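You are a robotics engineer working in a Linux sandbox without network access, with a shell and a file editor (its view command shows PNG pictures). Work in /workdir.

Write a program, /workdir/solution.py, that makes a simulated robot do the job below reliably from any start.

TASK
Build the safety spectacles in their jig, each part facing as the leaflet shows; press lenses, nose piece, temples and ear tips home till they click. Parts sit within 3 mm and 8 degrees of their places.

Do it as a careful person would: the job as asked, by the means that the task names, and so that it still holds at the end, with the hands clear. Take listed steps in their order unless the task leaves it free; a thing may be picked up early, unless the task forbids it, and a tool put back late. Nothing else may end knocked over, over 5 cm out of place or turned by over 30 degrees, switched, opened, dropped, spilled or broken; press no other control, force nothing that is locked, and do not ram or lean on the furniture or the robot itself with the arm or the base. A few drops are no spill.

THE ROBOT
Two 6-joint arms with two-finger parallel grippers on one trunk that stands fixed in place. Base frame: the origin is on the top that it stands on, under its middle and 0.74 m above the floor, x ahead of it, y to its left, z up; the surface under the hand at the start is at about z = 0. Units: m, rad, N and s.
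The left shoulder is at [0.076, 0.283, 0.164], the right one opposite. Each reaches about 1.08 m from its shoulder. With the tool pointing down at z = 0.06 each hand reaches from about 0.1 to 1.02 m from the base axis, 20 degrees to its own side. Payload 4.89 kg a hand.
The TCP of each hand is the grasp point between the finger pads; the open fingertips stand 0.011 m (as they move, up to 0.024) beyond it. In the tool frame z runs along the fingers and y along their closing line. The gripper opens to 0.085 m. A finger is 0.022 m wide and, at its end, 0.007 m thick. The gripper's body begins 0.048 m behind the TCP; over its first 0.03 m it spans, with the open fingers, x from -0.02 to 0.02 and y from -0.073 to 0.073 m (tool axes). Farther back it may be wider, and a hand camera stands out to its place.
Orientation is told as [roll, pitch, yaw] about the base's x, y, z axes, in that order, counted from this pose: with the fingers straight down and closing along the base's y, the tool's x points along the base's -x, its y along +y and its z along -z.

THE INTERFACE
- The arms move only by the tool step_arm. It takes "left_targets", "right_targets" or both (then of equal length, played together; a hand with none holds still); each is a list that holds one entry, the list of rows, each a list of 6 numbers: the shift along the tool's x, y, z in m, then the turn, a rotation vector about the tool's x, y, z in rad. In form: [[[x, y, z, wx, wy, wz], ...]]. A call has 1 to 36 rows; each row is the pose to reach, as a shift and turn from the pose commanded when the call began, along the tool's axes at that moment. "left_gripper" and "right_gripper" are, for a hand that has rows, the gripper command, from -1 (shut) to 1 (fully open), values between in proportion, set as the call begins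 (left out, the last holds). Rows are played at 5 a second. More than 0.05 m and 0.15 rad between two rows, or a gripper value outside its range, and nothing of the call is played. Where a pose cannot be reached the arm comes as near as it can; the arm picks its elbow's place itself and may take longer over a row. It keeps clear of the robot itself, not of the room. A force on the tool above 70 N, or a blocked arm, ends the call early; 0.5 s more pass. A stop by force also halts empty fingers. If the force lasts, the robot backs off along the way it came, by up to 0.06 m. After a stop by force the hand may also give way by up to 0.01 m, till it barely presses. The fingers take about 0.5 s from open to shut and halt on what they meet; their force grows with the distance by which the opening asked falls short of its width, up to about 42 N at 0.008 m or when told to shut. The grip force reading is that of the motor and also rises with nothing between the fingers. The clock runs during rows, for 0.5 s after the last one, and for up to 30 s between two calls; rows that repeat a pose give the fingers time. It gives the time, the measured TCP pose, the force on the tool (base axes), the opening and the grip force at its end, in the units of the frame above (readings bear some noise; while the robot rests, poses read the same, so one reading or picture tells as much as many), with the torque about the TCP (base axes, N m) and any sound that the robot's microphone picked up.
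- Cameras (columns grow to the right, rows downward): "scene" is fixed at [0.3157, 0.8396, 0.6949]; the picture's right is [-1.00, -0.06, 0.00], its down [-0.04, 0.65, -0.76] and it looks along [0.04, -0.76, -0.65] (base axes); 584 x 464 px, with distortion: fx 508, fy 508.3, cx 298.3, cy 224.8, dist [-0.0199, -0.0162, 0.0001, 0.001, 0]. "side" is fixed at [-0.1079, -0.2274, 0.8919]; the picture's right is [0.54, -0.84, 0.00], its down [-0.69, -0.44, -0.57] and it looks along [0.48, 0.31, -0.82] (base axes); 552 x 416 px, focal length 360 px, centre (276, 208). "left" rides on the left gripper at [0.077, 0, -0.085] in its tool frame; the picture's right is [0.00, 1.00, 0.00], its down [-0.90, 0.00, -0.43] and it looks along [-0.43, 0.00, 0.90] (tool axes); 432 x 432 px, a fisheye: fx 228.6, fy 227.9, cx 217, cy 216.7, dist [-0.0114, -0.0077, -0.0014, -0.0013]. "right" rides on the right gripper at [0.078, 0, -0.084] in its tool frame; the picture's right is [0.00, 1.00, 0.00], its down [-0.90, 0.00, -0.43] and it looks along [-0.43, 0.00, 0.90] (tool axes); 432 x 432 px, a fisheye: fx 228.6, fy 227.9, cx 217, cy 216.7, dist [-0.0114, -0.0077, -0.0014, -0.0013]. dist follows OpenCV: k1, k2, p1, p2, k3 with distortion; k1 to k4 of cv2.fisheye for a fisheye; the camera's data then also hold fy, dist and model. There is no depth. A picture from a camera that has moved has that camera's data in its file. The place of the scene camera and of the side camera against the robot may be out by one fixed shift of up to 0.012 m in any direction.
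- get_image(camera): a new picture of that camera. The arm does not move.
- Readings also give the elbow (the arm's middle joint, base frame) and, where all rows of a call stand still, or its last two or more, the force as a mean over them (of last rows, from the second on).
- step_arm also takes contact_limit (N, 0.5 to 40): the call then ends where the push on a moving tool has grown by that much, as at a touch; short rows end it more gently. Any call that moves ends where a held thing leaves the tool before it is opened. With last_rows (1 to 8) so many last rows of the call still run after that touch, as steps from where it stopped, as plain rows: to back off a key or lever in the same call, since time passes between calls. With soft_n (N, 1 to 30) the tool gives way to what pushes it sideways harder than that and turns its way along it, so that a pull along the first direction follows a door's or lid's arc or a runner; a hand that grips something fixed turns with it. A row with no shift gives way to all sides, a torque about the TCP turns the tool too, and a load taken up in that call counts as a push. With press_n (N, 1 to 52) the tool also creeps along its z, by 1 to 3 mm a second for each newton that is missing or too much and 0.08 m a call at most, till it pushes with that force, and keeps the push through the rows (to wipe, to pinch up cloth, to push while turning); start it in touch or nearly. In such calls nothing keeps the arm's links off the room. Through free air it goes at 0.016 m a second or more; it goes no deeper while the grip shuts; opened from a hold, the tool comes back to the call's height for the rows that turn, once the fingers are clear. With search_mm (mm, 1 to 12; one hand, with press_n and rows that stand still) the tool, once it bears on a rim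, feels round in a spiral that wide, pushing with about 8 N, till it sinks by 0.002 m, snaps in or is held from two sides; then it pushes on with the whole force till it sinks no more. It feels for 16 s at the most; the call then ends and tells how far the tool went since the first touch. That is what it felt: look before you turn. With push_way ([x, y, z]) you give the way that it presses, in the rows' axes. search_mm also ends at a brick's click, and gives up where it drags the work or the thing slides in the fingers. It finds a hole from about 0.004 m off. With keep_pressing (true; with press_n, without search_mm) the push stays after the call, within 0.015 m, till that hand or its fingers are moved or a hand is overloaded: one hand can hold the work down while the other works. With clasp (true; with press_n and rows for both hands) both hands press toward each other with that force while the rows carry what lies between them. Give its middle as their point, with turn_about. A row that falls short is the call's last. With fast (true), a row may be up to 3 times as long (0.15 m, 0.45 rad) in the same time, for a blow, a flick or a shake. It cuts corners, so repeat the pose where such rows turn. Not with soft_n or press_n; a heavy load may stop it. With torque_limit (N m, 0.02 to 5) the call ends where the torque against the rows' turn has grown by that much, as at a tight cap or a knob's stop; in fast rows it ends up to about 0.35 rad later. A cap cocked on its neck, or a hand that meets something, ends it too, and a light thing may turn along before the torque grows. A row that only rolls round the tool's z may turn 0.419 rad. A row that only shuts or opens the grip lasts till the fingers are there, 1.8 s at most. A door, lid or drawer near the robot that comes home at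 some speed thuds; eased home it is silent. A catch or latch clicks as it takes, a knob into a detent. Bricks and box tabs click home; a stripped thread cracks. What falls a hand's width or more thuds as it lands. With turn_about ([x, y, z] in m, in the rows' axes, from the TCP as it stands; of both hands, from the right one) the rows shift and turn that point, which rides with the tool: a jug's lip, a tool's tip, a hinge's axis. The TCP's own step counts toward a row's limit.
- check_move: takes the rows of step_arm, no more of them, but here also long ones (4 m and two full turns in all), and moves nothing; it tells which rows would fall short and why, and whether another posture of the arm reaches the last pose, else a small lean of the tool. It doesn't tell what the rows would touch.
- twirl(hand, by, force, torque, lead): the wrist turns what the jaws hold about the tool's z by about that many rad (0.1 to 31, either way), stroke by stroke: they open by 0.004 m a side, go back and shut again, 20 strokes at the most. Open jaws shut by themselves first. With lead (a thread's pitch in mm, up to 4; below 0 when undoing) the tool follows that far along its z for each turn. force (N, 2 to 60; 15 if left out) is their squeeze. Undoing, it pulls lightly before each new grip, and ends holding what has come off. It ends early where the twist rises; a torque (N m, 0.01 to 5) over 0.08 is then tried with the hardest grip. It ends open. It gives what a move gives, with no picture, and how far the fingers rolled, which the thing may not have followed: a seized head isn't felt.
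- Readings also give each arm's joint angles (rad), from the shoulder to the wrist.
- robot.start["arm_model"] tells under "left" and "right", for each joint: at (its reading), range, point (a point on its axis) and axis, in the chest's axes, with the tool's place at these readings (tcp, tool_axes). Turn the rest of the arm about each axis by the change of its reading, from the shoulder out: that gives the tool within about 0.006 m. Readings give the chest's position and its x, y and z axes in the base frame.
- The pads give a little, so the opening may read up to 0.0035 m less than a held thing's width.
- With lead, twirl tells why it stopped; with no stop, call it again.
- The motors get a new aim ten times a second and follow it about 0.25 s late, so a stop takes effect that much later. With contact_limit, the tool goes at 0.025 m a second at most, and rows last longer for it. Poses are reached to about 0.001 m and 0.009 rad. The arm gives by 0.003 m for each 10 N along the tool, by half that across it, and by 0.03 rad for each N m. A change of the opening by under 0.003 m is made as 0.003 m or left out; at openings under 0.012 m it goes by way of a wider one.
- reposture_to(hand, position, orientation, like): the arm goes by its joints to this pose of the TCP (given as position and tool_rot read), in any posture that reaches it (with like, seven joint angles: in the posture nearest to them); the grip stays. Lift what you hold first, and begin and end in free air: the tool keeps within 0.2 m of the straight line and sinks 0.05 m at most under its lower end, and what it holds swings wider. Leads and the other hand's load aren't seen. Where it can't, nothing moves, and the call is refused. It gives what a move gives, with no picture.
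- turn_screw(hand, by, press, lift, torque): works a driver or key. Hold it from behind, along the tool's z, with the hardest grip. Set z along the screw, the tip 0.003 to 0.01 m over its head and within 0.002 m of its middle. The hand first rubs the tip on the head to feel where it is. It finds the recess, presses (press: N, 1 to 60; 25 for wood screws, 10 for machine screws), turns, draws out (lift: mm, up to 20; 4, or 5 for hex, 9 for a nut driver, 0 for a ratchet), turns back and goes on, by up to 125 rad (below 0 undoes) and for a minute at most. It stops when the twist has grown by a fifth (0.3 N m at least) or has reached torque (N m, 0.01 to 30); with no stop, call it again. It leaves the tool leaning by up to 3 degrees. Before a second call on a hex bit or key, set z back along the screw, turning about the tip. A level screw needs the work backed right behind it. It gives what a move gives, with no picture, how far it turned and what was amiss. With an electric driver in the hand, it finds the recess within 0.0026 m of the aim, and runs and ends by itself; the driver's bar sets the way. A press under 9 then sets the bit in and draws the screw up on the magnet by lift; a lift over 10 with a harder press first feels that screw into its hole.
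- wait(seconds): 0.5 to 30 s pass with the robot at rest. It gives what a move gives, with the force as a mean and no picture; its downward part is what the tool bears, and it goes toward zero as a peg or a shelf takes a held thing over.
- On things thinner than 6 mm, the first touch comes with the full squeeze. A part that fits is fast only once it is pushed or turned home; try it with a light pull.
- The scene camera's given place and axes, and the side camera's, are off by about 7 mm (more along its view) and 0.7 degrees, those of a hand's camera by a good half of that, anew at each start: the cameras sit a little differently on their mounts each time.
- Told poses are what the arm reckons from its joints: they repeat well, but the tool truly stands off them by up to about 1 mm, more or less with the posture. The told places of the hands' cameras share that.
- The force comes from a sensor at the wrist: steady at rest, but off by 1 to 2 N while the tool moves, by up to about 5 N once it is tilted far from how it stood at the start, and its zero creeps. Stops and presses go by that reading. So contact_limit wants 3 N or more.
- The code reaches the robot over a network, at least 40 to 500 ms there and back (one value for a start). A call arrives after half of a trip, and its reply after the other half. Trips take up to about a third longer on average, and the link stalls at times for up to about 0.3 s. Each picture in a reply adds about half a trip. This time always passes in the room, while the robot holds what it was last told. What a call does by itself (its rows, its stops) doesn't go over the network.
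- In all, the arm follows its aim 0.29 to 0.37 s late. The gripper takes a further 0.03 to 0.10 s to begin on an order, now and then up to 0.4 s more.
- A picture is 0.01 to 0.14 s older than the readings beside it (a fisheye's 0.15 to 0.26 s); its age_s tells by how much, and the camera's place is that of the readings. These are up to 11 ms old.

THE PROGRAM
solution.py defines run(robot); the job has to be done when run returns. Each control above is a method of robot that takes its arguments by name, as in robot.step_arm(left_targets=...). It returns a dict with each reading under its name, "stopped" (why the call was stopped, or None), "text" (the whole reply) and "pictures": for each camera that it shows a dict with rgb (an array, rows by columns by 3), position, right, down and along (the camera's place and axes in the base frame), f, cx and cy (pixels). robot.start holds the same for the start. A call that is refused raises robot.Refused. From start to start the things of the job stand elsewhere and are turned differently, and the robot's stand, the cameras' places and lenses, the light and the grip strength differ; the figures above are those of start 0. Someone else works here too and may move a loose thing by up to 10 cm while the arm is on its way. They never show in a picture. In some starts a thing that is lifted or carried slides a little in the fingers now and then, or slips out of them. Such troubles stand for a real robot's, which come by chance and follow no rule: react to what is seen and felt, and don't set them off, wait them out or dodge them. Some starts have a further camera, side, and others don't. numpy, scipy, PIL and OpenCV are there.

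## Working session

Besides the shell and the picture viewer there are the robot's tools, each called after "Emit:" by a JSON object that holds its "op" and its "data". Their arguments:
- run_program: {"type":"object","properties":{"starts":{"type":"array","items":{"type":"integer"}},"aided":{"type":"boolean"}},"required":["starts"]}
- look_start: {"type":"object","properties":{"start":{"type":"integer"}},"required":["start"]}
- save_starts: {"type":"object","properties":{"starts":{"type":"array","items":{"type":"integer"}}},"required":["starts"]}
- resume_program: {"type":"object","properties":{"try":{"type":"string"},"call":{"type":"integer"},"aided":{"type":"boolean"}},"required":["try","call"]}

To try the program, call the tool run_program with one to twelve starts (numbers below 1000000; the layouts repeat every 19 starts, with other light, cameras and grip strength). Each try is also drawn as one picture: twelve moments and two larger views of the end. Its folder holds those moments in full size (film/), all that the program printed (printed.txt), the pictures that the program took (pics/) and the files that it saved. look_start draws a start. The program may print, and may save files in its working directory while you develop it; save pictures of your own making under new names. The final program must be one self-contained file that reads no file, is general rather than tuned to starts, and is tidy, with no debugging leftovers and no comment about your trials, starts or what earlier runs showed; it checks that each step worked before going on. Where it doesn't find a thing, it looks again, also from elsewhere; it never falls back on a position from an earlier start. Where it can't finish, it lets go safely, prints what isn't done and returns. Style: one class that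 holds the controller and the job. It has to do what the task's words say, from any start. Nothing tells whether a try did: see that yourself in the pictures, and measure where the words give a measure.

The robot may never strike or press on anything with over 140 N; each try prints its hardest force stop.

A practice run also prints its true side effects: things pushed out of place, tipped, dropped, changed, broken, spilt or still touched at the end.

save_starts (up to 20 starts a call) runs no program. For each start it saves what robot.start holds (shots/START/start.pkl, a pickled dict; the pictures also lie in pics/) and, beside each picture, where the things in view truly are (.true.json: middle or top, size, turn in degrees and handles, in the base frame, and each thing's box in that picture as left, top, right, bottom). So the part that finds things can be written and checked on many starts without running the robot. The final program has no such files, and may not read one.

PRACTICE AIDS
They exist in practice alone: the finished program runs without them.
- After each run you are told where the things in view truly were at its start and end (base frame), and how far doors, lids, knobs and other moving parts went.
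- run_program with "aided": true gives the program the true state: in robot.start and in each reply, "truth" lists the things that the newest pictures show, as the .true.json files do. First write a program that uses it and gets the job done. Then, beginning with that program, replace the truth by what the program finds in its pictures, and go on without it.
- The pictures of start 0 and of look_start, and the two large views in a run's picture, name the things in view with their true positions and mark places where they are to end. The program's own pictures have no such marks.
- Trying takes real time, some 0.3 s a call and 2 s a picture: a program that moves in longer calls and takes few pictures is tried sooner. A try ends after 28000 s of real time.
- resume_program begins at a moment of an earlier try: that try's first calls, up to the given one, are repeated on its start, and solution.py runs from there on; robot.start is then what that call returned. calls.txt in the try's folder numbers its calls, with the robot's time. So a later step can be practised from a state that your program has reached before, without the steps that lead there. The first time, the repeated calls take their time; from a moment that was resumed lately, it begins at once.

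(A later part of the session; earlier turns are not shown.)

```bash
cd /workdir && cat src/30_vision.py
```

```text
# ---------------------------------------------------------------- pictures

def ramp(value, zero, one):
    return np.clip((value - zero) / (one - zero), 0, 1).astype(np.float32)


def colour_maps(rgb):
    """How well each pixel fits each colour of the job, with the green mat as the reference."""
    red, green, blue = np.log(cv2.GaussianBlur(rgb, (0, 0), 0.5) + 4).transpose(2, 0, 1)
    mat = (green - red > 0.4) & (green - blue > 0.05) & (green > 3.5)
    level = np.median(green)
    if mat.sum() > 2000:
        level = np.median(green[mat])
        red = red - np.clip(np.median((red - green)[mat]) + 0.68, -0.08, 0.08)
        blue = blue - np.clip(np.median((blue - green)[mat]) + 0.18, -0.08, 0.08)
    redder = red - green - 0.45 * (green - blue)
    maps = {"blue": ramp(blue - np.maximum(red, green), 0.12, 0.32),
            "orange": ramp(red - green, 0.15, 0.38) * ramp(redder, -0.15, 0.0),
            "amber": ramp(green - blue, 0.4, 0.8) * ramp(red - green, -0.15, 0.0) * ramp(redder, 0.1, -0.05),
            "solid": ramp(green - (red + blue) / 2, 0.33, 0.2)}
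    maps["striped"] = np.minimum(maps["blue"] + maps["orange"], 1)
    greener = green - (red + blue) / 2
    usual = np.clip(cv2.medianBlur(np.clip(400 * greener, 0, 255).astype(np.uint8), 61) / 400, 0.24, 0.42)
    grey = ramp(greener / usual, 0.72, 0.45) * (1 - maps["blue"]) * ramp(red - blue, 0.3, 0.15)
    maps["slate"] = grey * ramp(blue - red, -0.06, 0.02) * ramp(green - level, 0.5, 0.3)
    around = cv2.medianBlur(np.clip(40 * green, 0, 255).astype(np.uint8), 61) / 40
    maps["dusky"] = grey * np.maximum(ramp(around - green, 0.08, 0.3), ramp(blue - red, 0.13, 0.22))
    return maps


def pixels(view, points):
    """Where points, given in a hand camera's own axes, show in its fisheye picture."""
    radius = np.hypot(points[..., 0], points[..., 1]) + 1e-12
    angle = np.arctan2(radius, points[..., 2])
    a2, k = np.minimum(angle * angle, 1.7), view.dist
    bent = angle * (1 + a2 * (k[0] + a2 * (k[1] + a2 * (k[2] + a2 * k[3]))))
    return points[..., :2] * (bent / radius)[..., None] * view.focal + view.centre


def sample(image, uv):
    """The image's values at the pixels uv; zero outside it."""
    flat = uv.reshape(-1, 2).astype(np.float32)
    grid = np.concatenate([flat, np.zeros((256 - len(flat) % 256, 2), np.float32)])
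    values = cv2.remap(image, grid.reshape(-1, 256, 2), None, cv2.INTER_LINEAR)
    return values.reshape(len(grid), -1)[:len(flat)].reshape(uv.shape[:-1] + image.shape[2:])


def outline(view, shape, T, spacing=2.0):
    """Points on the outline of a shape whose pose in the camera's axes is T.

    Gives for each point the two corners it lies between, its share of the way, and the outward
    direction in the picture.
    """
    corners = apply(T, np.concatenate(shape))
    sight = corners.mean(0) / norm(corners.mean(0))
    right = np.cross([0.0, 1.0, 0.0], sight)
    right /= norm(right)
    depth = np.maximum(corners @ sight, 0.35 * norm(corners, axis=1))
    fine = 2.0
    flat = corners @ np.array([right, np.cross(sight, right)]).T / depth[:, None]
    flat = ((flat - flat.min(0)) * view.focal[0] * fine + 8).astype(np.float32)
    filled = np.zeros(flat.max(0).astype(int)[::-1] + 9, np.uint8)
    first, second, count = [], [], 0
    for piece in shape:
        hull = cv2.convexHull(flat[count:count + len(piece)], returnPoints=False)[:, 0] + count
        cv2.fillConvexPoly(filled, (flat[hull] * 16).astype(np.int32), 1, shift=4)
        first.append(hull)
        second.append(np.roll(hull, -1))
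        count += len(piece)
    first, second = np.concatenate(first), np.concatenate(second)
    sides = flat[second] - flat[first]
    lengths = norm(sides, axis=1) + 1e-9
    ends = np.cumsum(lengths)
    at = np.arange(0.5 * spacing * fine, ends[-1] - 1e-3, spacing * fine)
    side = np.searchsorted(ends, at)
    share = (1 - (ends[side] - at) / lengths[side])[:, None]
    first, second = first[side], second[side]
    outward = sides[side][:, ::-1] * [1, -1] / lengths[side, None]
    beyond = np.rint(flat[first] + share * sides[side] + 1.5 * fine * outward).astype(int)
    free = filled[beyond[:, 1], beyond[:, 0]] == 0
    first, second, share = first[free], second[free], share[free]
    way = corners[second] - corners[first]
    points = corners[first] + share * way
    tangent = pixels(view, points + 1e-3 * way) - pixels(view, points)
    return first, second, share, tangent[:, ::-1] * [1, -1] / (norm(tangent, axis=1)[:, None] + 1e-15)


def find_edges(view, likeness, uv, outward, reach):
    """How far along outward from uv a coloured area ends, in pixels, and how clearly (0 to 1)."""
    steps = np.arange(-reach - 3, reach + 3.01, 0.5)
    line = uv[:, None] + steps[None, :, None] * outward[:, None]
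    total = np.cumsum(sample(likeness, line), axis=1)
    middle = np.arange(6, len(steps) - 6)
    drop = (total[:, middle - 1] - total[:, middle - 6] - total[:, middle + 5] + total[:, middle]) / 5
    best = np.argmax(drop * (1 - 0.4 * (steps[middle] / reach) ** 2), axis=1)
    offset, clear = steps[middle][best], drop[np.arange(len(uv)), best]
    near = np.arange(-2.25, 2.3, 0.5)
    for _ in range(2):
        line = uv[:, None] + (offset[:, None] + near)[..., None] * outward[:, None]
        colour = sample(view.rgb, line)
        inner, outer = colour[:, :2].mean(1), colour[:, -2:].mean(1)
        contrast = ((inner - outer) ** 2).sum(1)
        cover = ((colour - outer[:, None]) * (inner - outer)[:, None]).sum(2) / (contrast[:, None] + 1e-6)
        offset = offset + np.clip(0.5 * cover[:, 1:-1].sum(1) - 2.0, -1, 1) * contrast / (contrast + 60)
    seen = sample(view.open, line).min(1) > 0.99
    return offset, np.clip(2.5 * clear - 0.4, 0, 1) * contrast / (contrast + 100) * seen, seen


def hidden(eye, points, boxes):
    """Which of the points have one of the boxes between them and the eye."""
    if not boxes:
        return np.zeros(len(points), bool)
    poses, half = (np.array(column) for column in zip(*boxes))
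    start = np.einsum("bi,bij->bj", eye - poses[:, :3, 3], poses[:, :3, :3])[:, None]
    way = (points - eye) @ poses[:, :3, :3] + 1e-12
    sides = (-half[:, None] - start) / way, (half[:, None] - start) / way
    enter, leave = np.minimum(*sides).max(2), np.maximum(*sides).min(2)
    return ((enter < leave) & (leave > 0) & (enter < 1 - 0.002 / norm(points - eye, axis=1))).any(0)


def freedom(T, spread, about=None):
    """The ways in which the pose T may be off, a column each.

    The spread is three mm and three degrees, along and round the axes of the pose about.
    """
    about = pose(T[:3, 3]) if about is None else about
    axes = about[:3, :3]
    ways = np.block([[axes, np.cross(axes.T, T[:3, 3] - about[:3, 3]).T], [np.zeros((3, 3)), axes]])
    return ways * np.concatenate([np.array(spread[:3]) * MM, np.radians(spread[3:])])


def edge_terms(view, camera, shape, colour, T, boxes, reach):
    """For each visible point of an outline: how it moves with the thing and with the camera,
    how far off the edge in the picture is, and how clear that edge is."""
    local, corners = inverse(camera) @ T, np.concatenate(shape)
    first, second, share, outward = outline(view, shape, local)
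    points = apply(local, corners[first] + share * (corners[second] - corners[first]))
    uv, placed = pixels(view, points), apply(camera, points)
    offset, weight, seen = find_edges(view, view.maps[colour], uv, outward, reach)
    seen &= ~hidden(camera[:3, 3], placed, boxes)
    slope = np.column_stack([((pixels(view, points + step) - uv) * outward).sum(1) / 1e-5
                             for step in 1e-5 * np.eye(3)])
    outer = slope @ camera[:3, :3].T
    return np.column_stack([outer, np.cross(placed - T[:3, 3], outer), -slope, -np.cross(points, slope),
                            offset, weight])[seen]


def fit(shape, colour, T, views, ways, boxes=(), reaches=(6, 4, 2, 2), mount_spread=0.0):
    """Moves a shape in the given ways till its outline lies on the colour's edges in all views.

    With mount_spread, the camera's seat on the hand is found as well. The support is the share of
    the visible outline that has an edge under it, and count the number of its points.
    """
    start, moved = T, np.zeros(12)
    ways = np.block([[ways, np.zeros((6, 6))], [np.zeros((6, 6)), np.eye(6) * mount_spread]])
    for reach in reaches:
        mount = twist((ways @ moved)[6:])
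        terms = np.concatenate([edge_terms(view, view.camera @ mount, shape, colour, T, boxes, reach)
                                for view in views])
        slopes, offset, clear = terms[:, :12] @ ways, terms[:, 12], terms[:, 13]
        step = np.zeros(12)
        for scale in (0.6, 0.4, 0.25, 0.25, 0.25):
            weight = clear / (1 + ((slopes @ step - offset) / (scale * reach)) ** 2)
            normal = slopes.T @ (slopes * weight[:, None]) + np.eye(12)
            step = np.linalg.solve(normal, slopes.T @ (weight * offset) - moved)
        moved = moved + step
        T = nudge(start, (ways @ moved)[:6])
    support = (np.minimum(2 * clear, 1) * ramp(np.abs(slopes @ step - offset), 1.5, 0.5)).sum()
    return SimpleNamespace(pose=T, mount=twist((ways @ moved)[6:]), count=len(terms),
                           support=support / max(len(terms), 12))


def project(view, points):
    return pixels(view, apply(inverse(view.camera), points))


def sight_lines(view, uv):
    """The directions, in the camera's own axes, in which the pixels uv look."""
    flat = (uv - view.centre) / view.focal
    bent = norm(flat, axis=-1, keepdims=True) + 1e-12
    angle, k = bent, view.dist
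    for _ in range(3):
        angle = bent / (1 + sum(k[n] * angle ** (2 * n + 2) for n in range(4)))
    return np.concatenate([flat / bent * np.sin(angle), np.cos(angle)], axis=-1)


def silhouette(view, shape, T):
    """The pixels that a shape covers."""
    image = np.zeros(view.open.shape, np.uint8)
    local = inverse(view.camera) @ T
    for piece in shape:
        points = apply(local, piece)
        if np.ptp(piece, axis=0).max() > 0.08:
            points = np.linspace(points[:, None], points[None], 9).reshape(-1, 3)
            points = points[points[:, 2] > 0.3 * norm(points, axis=1)]
            if len(points) < 3:
                continue
        cv2.fillConvexPoly(image, cv2.convexHull(np.rint(pixels(view, points) * 16).astype(np.int32)), 1, shift=4)
    return image


def lattice(low, high, step):
    return np.stack(np.meshgrid(*(np.arange(a, b + 1e-9, step) for a, b in zip(low, high)), indexing="ij"), -1)


def votes(views, colour, points, boxes=(), widen=1):
    """The mean fit of a colour at points in space, over the views that show them, and their number."""
    total = 0
    for view in views:
        image = cv2.dilate(view.maps[colour] * view.open, np.ones((widen, widen), np.uint8))
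        vote = sample(np.dstack([image * view.open, view.open]), project(view, points))
        total = total + (vote * ~hidden(view.camera[:3, 3], points, boxes)[:, None] if boxes else vote)
    return total[..., 0] / (total[..., 1] + 1e-6), total[..., 1]


def match_flat(views, colour, height, patches, yaws, taken=()):
    """The best place on the table for a pattern of (x0, x1, y0, y1 in mm, weight) patches."""
    step = 0.003
    points = lattice((*TABLE[0], height), (*TABLE[1], height), step)[:, :, 0]
    share, count = votes(views, colour, points)
    field = ((2 * share - 1) * np.minimum(count, 1)).astype(np.float32)
    for T, half in taken:
        field[(np.abs(apply(inverse(T), points))[..., :2] < half[:2] + 0.004).all(-1)] = -0.3
    size = np.ceil(max(np.hypot(*np.abs(patch[:4]).reshape(2, 2).max(1)) for patch in patches) * MM / step) * step
    around = lattice((-size, -size, 0), (size, size, 0), step)[:, :, 0]
    best = (-np.inf, None)
    for yaw in yaws:
        x, y = np.moveaxis(apply(turn("z", -yaw), around)[..., :2] / MM, -1, 0)
        pattern = np.zeros(x.shape, np.float32)
        for x0, x1, y0, y1, weight in patches:
            pattern[(x0 <= x) & (x <= x1) & (y0 <= y) & (y <= y1)] = weight
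        score = cv2.filter2D(field, -1, pattern / np.abs(pattern).sum(), borderType=cv2.BORDER_CONSTANT)
        if score.max() > best[0]:
            best = score.max(), pose(points.reshape(-1, 3)[score.argmax()] * [1, 1, 0]) @ turn("z", yaw)
    return best


def make_view(picture, balls):
    """A picture with its camera's data; balls fill the robot as it stood."""
    left, _, right = np.linalg.svd(np.array([picture[axis] for axis in ("right", "down", "along")], float).T)
    rgb = np.asarray(picture["rgb"], np.float32)
    return SimpleNamespace(
        rgb=rgb, maps=colour_maps(rgb), balls=balls, told=pose(picture["position"], left @ right),
        focal=np.array([picture["f"], picture["fy"]]), centre=np.array([picture["cx"], picture["cy"]]),
        dist=np.array(picture["dist"]))


def seat_view(view, mount):
    """Gives a view its true place and marks the pixels that the robot leaves open."""
    view.camera = view.told @ mount
    mask = np.zeros(view.rgb.shape[:2], np.uint8)
    cv2.circle(mask, tuple(np.rint(view.centre).astype(int)), int(1.02 * view.focal[0]), 1, -1)
    centres = apply(inverse(view.camera), view.balls[:, :3])
    distance, radius = norm(centres, axis=1), view.balls[:, 3]
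    shown = (distance > radius + 0.02) & (centres[:, 2] > 0.2 * distance)
    sizes = 1.1 * view.focal[0] * np.arcsin(radius[shown] / distance[shown]) + 1.5
    for (u, v), size in zip(16 * pixels(view, centres[shown]), 16 * sizes):
        cv2.circle(mask, (int(u), int(v)), int(size), 0, -1, shift=4)
    view.open = mask.astype(np.float32)
    return view


def find_frame(views):
    rims = [(-71, 71, -21, 21, 1), (-55, -11, -14, 14, -0.5), (11, 55, -14, 14, -0.5), (-7, 7, -21, 1, -0.5),
            (-72, -62, -21, 0, -0.5), (62, 72, -21, 0, -0.5)]
    score, T = match_flat(views, "blue", 0.03, [(-80, 80, -30, 30, -0.3)] + rims, range(-180, 180, 6))
    return score, T @ shift(z=0.026)


def find_leaflet(views):
    score, T = match_flat(views, "solid", 0.0, [(-240, 240, -18, 30, -1), (-210, 210, 0, 30, 1)],
                          range(-130, -49, 3))
    return score, T @ turn("x", -27)


def find_plate(views, taken):
    return match_flat(views, "solid", 0.011, [(-100, 100, -85, 85, -2), (-85, 85, -70, 70, 1)],
                      range(0, 180, 4), taken)


def cover(view, things, margin):
    """The pixels that things cover, and those up to margin pixels from them."""
    image = np.zeros(view.open.shape, np.uint8)
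    for thing in things:
        image |= silhouette(view, SHAPES[thing.kind], thing.pose)
    return cv2.dilate(image, np.ones((2 * margin + 1,) * 2, np.uint8))


def shade_view(view, plates):
    """Adds the colour of the smoked shields, which shows otherwise against plates than against the mat."""
    view.maps["smoke"] = np.where(cover(view, plates, 1), view.maps["dusky"], view.maps["slate"])


def without(view, colour, explained, blanked):
    """A copy of a view in which explained things have lost a colour and blanked ones don't count."""
    copy = SimpleNamespace(**vars(view))
    copy.maps = {colour: view.maps[colour] * (1 - cover(view, explained, 2))}
    copy.open = view.open * (1 - cover(view, blanked, 3))
    return copy


def within(points, boxes, margin):
    inside = np.zeros(len(points), bool)
    for T, half in boxes:
        inside |= (np.abs(apply(inverse(T), points)) < half + margin).all(1)
    return inside


def lumps(views, colour, low, high, step, boxes):
    """The groups of points in space that have a colour in the views and lie outside the boxes."""
    grid = lattice(low, high, step)
    points = grid.reshape(-1, 3)
    likely = np.flatnonzero(votes(views, colour, points, widen=2)[0] > 0.3)
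    likely = likely[~within(points[likely], boxes, 0.002)]
    if not len(likely):
        return []
    share, count = votes(views, colour, points[likely], boxes, widen=2)
    filled = np.zeros(len(points), bool)
    filled[likely] = share * count > np.maximum(0.65 * count, min(1.4, 0.65 * len(views)))
    labels = ndimage.label(filled.reshape(grid.shape[:3]), np.ones((3, 3, 3)))[0].ravel()
    sizes = np.bincount(labels, minlength=1)[1:]
    return [points[labels == label] for label in np.argsort(-sizes)[:12] + 1 if sizes[label - 1] * step ** 3 > 1.5e-7]


def patch(view, colour, lump, step, boxes):
    """The pixels of a colour that belong to a lump, and those near it in which it could be seen."""
    uv = np.rint(project(view, lump)).astype(int)
    uv = uv[((uv >= 0) & (uv < view.open.shape[::-1])).all(1)]
    near = np.zeros(view.open.shape, np.uint8)
    near[uv[:, 1], uv[:, 0]] = 1
    distance = norm(lump.mean(0) - view.camera[:3, 3])
    away = cv2.distanceTransform(1 - near, cv2.DIST_L2, 3) * distance / view.focal[0]
    shown = (away < 0.03) & (view.open > 0)
    lines = sight_lines(view, np.argwhere(shown)[:, ::-1]) @ view.camera[:3, :3].T
    stop = np.minimum(distance, (view.camera[2, 3] - np.percentile(lump[:, 2], 30)) / np.maximum(-lines[:, 2], 0.05))
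    shown[shown] = ~hidden(view.camera[:3, 3], view.camera[:3, 3] + lines * stop[:, None], boxes)
    return view.maps[colour] * (away < 1.6 * step) * shown, shown


def grazing_planes(view, area, shown):
    """Planes through the camera that touch a patch of pixels from all sides, as (normal, offset)."""
    uv = np.argwhere(area > 0.5)[:, ::-1]
    if len(uv) < 8:
        return np.zeros((0, 4))
    lines = sight_lines(view, uv) @ view.camera[:3, :3].T
    sight, *across = np.linalg.svd(lines.mean(0)[None])[2]
    sight = sight * np.sign(sight @ lines[0])
    angle = np.arange(20) * np.pi / 10
    sides = np.column_stack([np.cos(angle), np.sin(angle)]) @ across
    extent = lines @ sides.T / (lines @ sight)[:, None]
    normals = sides - (extent.max(0) + 0.3 / view.focal[0])[:, None] * sight
    u, v = uv[extent.argmax(0)].T
    normals = normals[cv2.erode(shown.astype(np.uint8), np.ones((5, 5), np.uint8))[v, u] > 0]
    return np.column_stack([normals, normals @ view.camera[:3, 3]])


def wedge_in(corners, planes, turns):
    """For each rotation, the place at which the corners touch the planes best, and the misfit."""
    normals = planes[:, :3]
    wanted = planes[:, 3] - np.concatenate([(normals @ some @ corners.T).max(2)
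                                            for some in np.array_split(turns, len(turns) // 500 + 1)])
    solve = np.linalg.pinv(normals).T
    places = wanted @ solve
    for _ in range(3):
        places += np.clip(wanted - places @ normals.T, -0.0015, 0.0015) @ solve
    return places, np.log1p(((wanted - places @ normals.T) / 0.0015) ** 2).mean(1)


def likely_poses(kind, planes):
    """Distinct poses in which a part fits between grazing planes: resting ones, then any."""
    corners = np.concatenate(SHAPES[kind])
    corners = corners[ConvexHull(corners).vertices]
    random = np.random.default_rng(0)
    resting = np.array([(turn("z", yaw) @ rest)[:3, :3] for rest in RESTS[kind] for yaw in range(0, 360, 5)])
    free = Rotation.random(3000, random_state=random).as_matrix()
    for spread in (0.1, 0.04):
        best = free[np.argsort(wedge_in(corners, planes, free)[1])[:150]]
        free = Rotation.from_rotvec(random.normal(0, spread, (1500, 3))).as_matrix() @ np.repeat(best, 10, 0)
    found = []
    for turns in (resting, free):
        places, misfit = wedge_in(corners, planes, turns)
        for _ in range(5):
            best = misfit.argmin()
            found.append(pose(places[best], turns[best]))
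            misfit[np.einsum("nij,ij->n", turns, turns[best]) > 2.75] = np.inf
    return found


def overlap(shape, T, views, patches):
    """The share that a shape's pixels and a lump's pixels have in common."""
    both = either = 1e-6
    for view, (area, shown) in zip(views, patches):
        covered = silhouette(view, shape, T) * shown
        scale = norm(T[:3, 3] - view.camera[:3, 3])
        both += scale * (covered * np.maximum(area, 0)).sum()
        either += scale * np.maximum(covered, area).sum()
    return both / either


def rest_angle(kind, T):
    """Degrees from the nearest of a part's resting poses, and that pose's index."""
    angles = np.degrees(np.arccos(np.clip([rest[2, :3] @ T[2, :3] for rest in RESTS[kind]], -1, 1)))
    return angles.min(), angles.argmin()


def centre(kind, T):
    corners = np.concatenate(SHAPES[kind])
    return apply(T, (corners.min(0) + corners.max(0)) / 2)


def recognise(kind, lump, step, views, boxes):
    """The pose of a part that explains a lump best, with a score from 0 to 1."""
    shape, colour = SHAPES[kind], COLOURS[kind]
    patches = [patch(view, colour, lump, step, boxes) for view in views]
    planes = np.concatenate([grazing_planes(view, *one) for view, one in zip(views, patches)])
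    if len(planes) < 16 or np.linalg.svd(planes[:, :3])[1][-1] < 0.3:
        return 0.0, None
    shown = [view for view, (area, _) in zip(views, patches) if area.sum() > 8]

    def merit(T):
        sunk = ramp(-apply(T, np.concatenate(shape))[:, 2].min(), 0.003, 0.01)
        angle, rest = rest_angle(kind, T)
        return overlap(shape, T, views, patches) + (0.04 if rest else 0.08) * ramp(angle, 20, 5) - 0.3 * sunk

    results = []
    for T in sorted(likely_poses(kind, planes), key=merit)[-4:]:
        ways = freedom(T, (3, 3, 3, 6, 6, 6), pose(centre(kind, T)))
        found = fit(shape, colour, T, shown, ways, boxes, (4, 3, 2))
        results.append((0.6 * merit(found.pose) + 0.4 * found.support, found.pose))
    return max(results, key=lambda result: result[0])


def warmth(views, T):
    """How much redder than blue the top of a plate at T is."""
    points = apply(T, lattice((-0.07, -0.06, 0.012), (0.07, 0.06, 0.012), 0.01).reshape(-1, 3))
    colours = np.concatenate([sample(view.rgb, project(view, points))[sample(view.open, project(view, points)) > 0.9]
                              for view in views])
    return np.median(np.log((colours[:, 0] + 4) / (colours[:, 2] + 4)))


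def find_clutter(views):
    """Boxes round whatever is left standing on the mat in the views."""
    grid = lattice((*TABLE[0], 0.008), (*TABLE[1], 0.2), 0.012)
    share, count = votes(views, "solid", grid)
    filled = np.cumprod((share > 0.8) & (count > 1.5), axis=2).sum(2)
    boxes = []
    for i, j in itertools.product(range(0, filled.shape[0], 3), range(0, filled.shape[1], 3)):
        tile = filled[i:i + 3, j:j + 3]
        if (tile > 0).sum() > 1:
            cells = grid[i:i + 3, j:j + 3, 0][tile > 0]
            low, high = cells.min(0) - 0.008, cells.max(0) + (0.008, 0.008, 0.012 * tile.max())
            boxes.append((pose((low + high) / 2), (high - low) / 2))
    return boxes
```

```bash
cd /workdir && sed -n 1,330p src/40_robot.py
```

```text
# ---------------------------------------------------------------- the robot and its job

class SpectacleBuilder:
    """Finds the parts with the hand cameras and builds them into the frame, one by one.

    A step that goes wrong raises RuntimeError; build then looks again and repeats it.
    """

    def __init__(self, robot):
        self.robot, self.reading = robot, robot.start
        chest = np.array(robot.start["chest position"])
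        self.arms = {hand: arm_build(robot.start["arm_model"][hand], chest) for hand in HANDS}
        self.aims = {hand: self.tool(hand) for hand in HANDS}
        self.openings = {hand: self.reading[hand + "_width"] for hand in HANDS}
        self.mounts = {hand: np.eye(4) for hand in HANDS}
        self.grips = {kind: grips(kind) for kind in HOLDS}
        self.things, self.frame, self.held = [], None, None
        self.clutter = solids(np.eye(4), [block(300, 900, -900, 900, 0, 268)])
        self.snapped = False

    # ------------------------------------------------------------ moving

    def tool(self, hand):
        axes = Rotation.from_euler("xyz", self.reading[hand + "_tool_rot"]).as_matrix()
        return pose(self.reading[hand + "_position"], axes) @ DOWN

    def rows(self, hand, poses):
        return {hand + "_targets": [[untwist(inverse(self.aims[hand]) @ T).tolist() for T in poses]]}

    def play(self, hand, poses, **limits):
        """Plays poses as rows and tells whether they ran to their end without a stop."""
        for first in range(0, len(poses), 20):
            some = poses[first:first + 20]
            self.reading = self.robot.step_arm(
                **self.rows(hand, some), **{hand + "_gripper": 2 * self.openings[hand] / WIDEST - 1}, **limits)
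            self.snapped |= "snap" in self.reading["text"]
            self.aims[hand] = self.tool(hand) if self.reading["stopped"] else some[-1]
            if self.reading["stopped"]:
                return False
        return True

    def move(self, hand, poses):
        """Plays poses in free air and checks that the tool arrives."""
        done = self.play(hand, poses + poses[-1:] * 2)
        distance, angle = gap(self.tool(hand), poses[-1])
        if distance > 0.0015 or angle > 0.7:
            self.aims[hand] = self.tool(hand)
        if not done or distance > 0.008 or angle > 3:
            raise RuntimeError(f"the {hand} hand was held up on its way")

    def line(self, hand, T, stride=0.015):
        self.move(hand, straight(self.aims[hand], T, stride))

    def rise(self, hand, height, stride=0.01):
        self.line(hand, shift(z=height) @ self.aims[hand], stride)

    def feel(self, hand, T, stride):
        """Moves straight to T and tells whether a touch ended the move before."""
        return not self.play(hand, straight(self.aims[hand], T, stride) + [T], contact_limit=4)

    def set_fingers(self, hand, opening):
        self.openings[hand] = opening
        self.play(hand, [self.aims[hand]] * 3)

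    # ------------------------------------------------------------ keeping clear

    def boxes(self, *skipped):
        """Boxes round all that is known to stand on the table."""
        return [box for thing in self.things if not any(thing is other for other in skipped)
                for box in solids(thing.pose, BULK[thing.kind])]

    def body(self, hand, T, opening):
        return np.concatenate([link_balls(posture(self.arms[hand], T).links), carry(T, hand_balls(opening))])

    def space(self, hand, *skipped, other_at=None):
        """What a hand has to keep clear of, with the other hand at other_at or where it is."""
        other = OTHER[hand]
        table = solids(np.eye(4), [block(-100, 1200, -1200, 1200, -100, 0)])
        return SimpleNamespace(
            hand=hand, pack=packed(table + TRUNK + self.clutter + self.boxes(*skipped)),
            other=self.body(other, self.aims[other] if other_at is None else other_at, self.openings[other]))

    def room(self, space, T, balls):
        """The clearance of a hand's balls at T, or -1 where the arm cannot take that pose."""
        arm = posture(self.arms[space.hand], T)
        if arm.room < 0.04:
            return -1.0
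        hand, wrist, upper = carry(T, balls), link_balls(arm.links[5:]), link_balls(arm.links[2:5])
        moving = np.concatenate([hand[hand[:, 3] > 0.003], wrist])
        if (apart(moving, link_balls(arm.links[:3])) < 0.028 or clearance(moving, packed(POLE)) < 0.026
                or apart(np.concatenate([moving, upper]), space.other) < 0.03):
            return -1.0
        return min(clearance(hand, space.pack), clearance(np.concatenate([wrist, upper]), space.pack) - 0.003)

    def outfit(self, hand):
        """The balls of a hand as it is now, with what it holds."""
        if self.held is None or self.held.hand != hand:
            return hand_balls(self.openings[hand])
        points = apply(inverse(self.held.tool), skin(self.held.part.kind)[::5])
        return np.concatenate([hand_balls(self.held.width), np.pad(points, ((0, 0), (0, 1)))])

    def route(self, space, start, end, balls):
        """Poses that lead clear of everything from start to end, or None."""
        arm, ends = self.arms[space.hand], [(T[:3, 3], self.room(space, T, balls)) for T in (start, end)]

        def clear(way):
            for T in [T for before, after in zip(way, way[1:]) for T in straight(before, after, 0.02)][::-1]:
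                needed = min([0.015] + [max(room, -0.005) - 0.001 + 0.15 * max(0, norm(T[:3, 3] - place) - 0.02)
                                        for place, room in ends])
                if self.room(space, T, balls) < needed and (ends[0][1] > -1 or gap(T, start)[0] > 0.04):
                    return False
            return True

        def at(T, height):
            return shift(z=max(0.0, height - T[2, 3])) @ T

        top = max(start[2, 3], end[2, 3])
        homes = [hand_pose((x, y * -arm.side, 0.34), yaw) for x, y in ((0.38, 0.2), (0.4, 0.0))
                 for yaw in (0, 90, -90)]
        options = [[at(start, height), at(end, height)] for height in
                   (top, top + 0.04, top + 0.09, max(top, 0.26), max(top, 0.34))]
        options += [[at(start, height), home, at(end, height)] for height in (top + 0.05, 0.3, top) for home in homes]
        for stops in options:
            way = [start]
            for stop in stops + [end]:
                if max(gap(way[-1], stop)) > 1e-4:
                    way += swing(arm, way[-1], stop) + [stop]
            if clear(way):
                return way[1:] or [end]
        return None

    def travel(self, hand, T, required=True):
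        """Takes a hand to T by a clear way and tells whether there was one."""
        way = self.route(self.space(hand, self.held and self.held.part), self.aims[hand], T, self.outfit(hand))
        if way is None and required:
            raise RuntimeError(f"no clear way for the {hand} hand")
        if way is not None:
            self.move(hand, way)
        return way is not None

    def park(self, hand):
        if gap(self.aims[hand], PARKED[hand])[0] > 0.02:
            self.travel(hand, PARKED[hand])

    # ------------------------------------------------------------ looking

    def look(self, hand):
        """A view from a hand's camera."""
        picture = self.robot.get_image(camera=hand)["pictures"][hand]
        view = make_view(picture, np.concatenate(
            [TRUNK_BALLS] + [self.body(side, self.tool(side), self.reading[side + "_width"]) for side in HANDS]))
        view.hand = hand
        self.settle([view])
        return view

    def settle(self, views):
        """Brings views into line with what is known of the cameras and the plates."""
        for view in views:
            seat_view(view, self.mounts[view.hand])
            shade_view(view, self.all_of("jig", "holder", "lens rest"))

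    def all_of(self, *kinds, built=None):
        return [thing for thing in self.things if thing.kind in kinds and built in (None, thing.seat is not None)]

    def look_round(self, hand, target, count, earlier=(), face=None, skipped=None, distance=0.14):
        """Close views of a point from well spread directions, by choice along the axis face."""
        space, balls, boxes = self.space(hand), self.outfit(hand), self.boxes(skipped) + TRUNK
        options, views = [], []
        for yaw, slant, farther in itertools.product(range(-180, 180, 30), (12, 32, 50), (0, 0.05, 0.11)):
            T = hand_pose(target, yaw, slant - 17)
            back = apply(turn("z", yaw) @ turn("y", -slant), (0, 0, 1.0))
            T[:3, 3] += back * (distance + farther) - T[:3, :3] @ CAMERA
            if self.room(space, T, balls) > 0.012:
                near = target + 0.008 * np.concatenate([np.eye(3), -np.eye(3)[:2]])
                blocked = hidden(apply(T, CAMERA), near, boxes).mean()
                options.append((T, back, (0 if face is None else min(abs(back @ face), 0.6)) - 5 * farther - blocked))
        seen_from = [view.camera[:3, 3] - target for view in earlier]

        def worth(option):
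            T, back, merit = option
            novelty = min([1.1] + [np.arccos(np.clip(back @ way / norm(way), -1, 1)) for way in seen_from])
            rolls = [posture(self.arms[hand], one).joints[5] for one in (T, self.aims[hand])]
            return merit + novelty - 0.05 * abs(rolls[0] - rolls[1])

        while options and len(views) < count:
            T, back, _ = options.pop(int(np.argmax([worth(option) for option in options])))
            if self.travel(hand, T, required=False):
                views.append(self.look(hand))
                seen_from.append(back)
        return views

    def overview(self, offset=0.0):
        """Views of the whole table from above, by both hands."""
        views = []
        for hand in HANDS:
            self.park(OTHER[hand])
            self.set_fingers(hand, WIDEST)
            side = -self.arms[hand].side
            for x, y, yaw, lean in ((0.36, 0.36, 0, -15), (0.27, 0.1, -20, -5), (0.42, 0.1, -165, -8),
                                    (0.42, 0.3, -135, -12)):
                if self.travel(hand, hand_pose((x + offset, side * (y - offset), 0.3), side * yaw, lean), False):
                    views.append(self.look(hand))
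        return views

    def calibrate(self, hand, views):
        """Finds how a camera sits on its hand, from its views of the frame."""
        views = [view for view in views if view.hand == hand]
        shape, T = SHAPES["frame"], self.frame.pose
        found = fit(shape, "blue", T, views, freedom(T, (15, 15, 1, 0.3, 0.3, 5)), (), (14, 10, 7, 5, 3, 2, 2),
                    [0.005, 0.005, 0.01, 0.01, 0.01, 0.01])
        if found.support < 0.5:
            raise RuntimeError(f"the {hand} camera does not see the frame clearly")
        self.mounts[hand] = self.mounts[hand] @ found.mount
        self.place_frame(found.pose)
        self.settle(views)

    def add(self, kind, T):
        self.things.append(SimpleNamespace(kind=kind, pose=T, seat=None, score=1.0))
        return self.things[-1]

    def place_frame(self, T):
        self.frame.pose = T
        for thing in self.things:
            if thing.seat is not None:
                thing.pose = T @ thing.seat

    def get_bearings(self):
        """Finds the frame, calibrates both cameras on it and takes stock of the table."""
        views = self.overview()
        self.frame = self.add("frame", np.eye(4))
        for hand in HANDS:
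            own = [view for view in views if view.hand == hand]
            rough = find_frame(own)[1]
            either = [fit(SHAPES["frame"], "blue", T, own, freedom(T, (20, 20, 10, 0.3, 0.3, 5)), (), (8, 5, 3))
                      for T in (rough, rough @ turn("z", 180))]
            self.frame.pose = max(either, key=lambda found: found.support).pose
            self.frame.pose[2, 3] = rough[2, 3]
            self.calibrate(hand, own)
        jig = self.add("jig", pose(self.frame.pose[:3, 3] * [1, 1, 0]) @ turn("z", heading(self.frame.pose)))
        self.take_stock(views)
        for hand in HANDS[::-1]:
            self.park(OTHER[hand])
            views += self.look_round(hand, self.frame.pose[:3, 3], 4, skipped=self.frame, distance=0.125)
            self.calibrate(hand, views)
        jig.pose = pose(self.frame.pose[:3, 3] * [1, 1, 0]) @ turn("z", heading(self.frame.pose))
        self.take_stock(views)

    def take_stock(self, views):
        """Finds the leaflet, the plates, the loose parts and other obstacles in views of the table."""
        self.things = [thing for thing in self.things if thing.kind in ("frame", "jig") or thing.seat is not None]
        leaflet = self.add("leaflet", find_leaflet(views)[1])
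        taken = solids(self.all_of("jig")[0].pose, BULK["jig"][:1])
        taken += solids(leaflet.pose @ turn("x", 27), [block(-220, 220, 0, 400, 0, 1)])
        plates = []
        for _ in range(3):
            score, T = find_plate(views, taken)
            found = fit(SHAPES["holder"][:1], "solid", T, views, freedom(T, (5, 5, 0.1, 0.1, 0.1, 3)), self.boxes())
            plates.append((score + found.support, found.pose))
            taken += solids(T, BULK["holder"][:1])
        plates = [T for _, T in sorted(plates, key=lambda plate: -plate[0])[:2]]
        plates.sort(key=lambda T: warmth(views, T))
        rest, holder = self.add("lens rest", plates[0]), self.add("holder", plates[1])
        for plate in (rest, holder):
            if plate.pose[:3, 0] @ self.frame.pose[:3, 0] < 0:
                plate.pose = plate.pose @ turn("z", 180)
        self.settle(views)
        for kind in ("lens", "ear tip", "nose piece", "temple", "side shield"):
            wanted = sum(step == kind for step, _ in STEPS) - len(self.all_of(kind))
            if wanted:
                for score, T in self.search(kind, views, (*TABLE[0], 0.002), TABLE[1], 0.004)[:wanted]:
                    self.add(kind, T).score = score
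        self.clutter = find_clutter([without(view, "solid", self.things, ()) for view in views])

    def search(self, kind, views, low, high, step, skipped=None):
        """Scored poses, best first, at which the views show a part that is not known yet."""
        colour = COLOURS[kind]
        akin = [thing for thing in self.things if thing is not skipped and COLOURS.get(thing.kind) in AKIN[colour]]
        views = [without(view, colour, akin, self.all_of("leaflet")) for view in views]
        boxes, found = self.boxes(skipped), []
        for lump in lumps(views, colour, low, (*high[:2], 0.15 if kind == "temple" else 0.075), step, boxes):
            if np.ptp(lump, axis=0).max() < 0.05 + np.ptp(np.concatenate(SHAPES[kind]), axis=0).max():
                score, T = recognise(kind, lump, step, views, boxes)
                if score > 0.3:
                    if kind == "lens" and T[:3, 0] @ self.frame.pose[:3, 0] < 0:
                        T = T @ turn("z", 180)
                    found.append((score, T))
        found.sort(key=lambda one: -one[0])
        return [(score, T) for rank, (score, T) in enumerate(found)
                if all(norm(centre(kind, T) - centre(kind, better)) > 0.012 for _, better in found[:rank])]

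    def examine(self, hand, part):
        """Measures a loose part in close views, which it returns."""
        middle = centre(part.kind, part.pose)
        face = part.pose[:3, 0] if part.kind in ("side shield", "temple", "ear tip") else None
        reach = 0.075 if part.kind == "temple" else 0.05
        views = []
        for count in (3, 2):
            views += self.look_round(hand, middle, count, views, face, part, 0.17 if part.kind == "temple" else 0.13)
            found = self.search(part.kind, views, (*(middle[:2] - reach), 0.001), middle + reach, 0.0025, part)
            found = [(score - 4 * norm(centre(part.kind, T) - middle), score, T) for score, T in found if score > 0.55]
            if found:
                _, part.score, part.pose = max(found, key=lambda one: one[0])
                self.refine(part, views)
                return views
        self.things = [thing for thing in self.things if thing is not part]
        raise RuntimeError(f"the {part.kind} is not where it was seen")

    def refine(self, part, views):
        """Fits a loose part to views, upright in its resting pose if it nearly is, and gives the support."""
        T, spread = part.pose, (2, 2, 2, 4, 4, 4)
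        about = pose(centre(part.kind, T))
        found = fit(SHAPES[part.kind], COLOURS[part.kind], T, views, freedom(T, spread, about), self.boxes(part), (4, 3, 2, 2))
        part.pose = found.pose
        return found.support

    # ------------------------------------------------------------ choosing a grip

    def passable(self, space, T, balls, height):
        """Whether a hand can come straight down to T from a height."""
        return all(self.room(space, shift(z=z) @ T, balls) > 0.0004
                   for z in np.linspace(0, height, int(height / 0.015) + 2))

    def choose_grip(self, part, start, end, height, hands, building):
        """The best hand and grip to take a part from start and to lower it from a height to end."""
        spaces = {hand: self.space(hand, part, other_at=PARKED[OTHER[hand]]) for hand in hands}
        pack, options, refused = spaces[hands[0]].pack, [], {}
        for grip in self.grips[part.kind]:
            leans = [180 - tilt(T @ grip.tool) for T in (start, end)]
```

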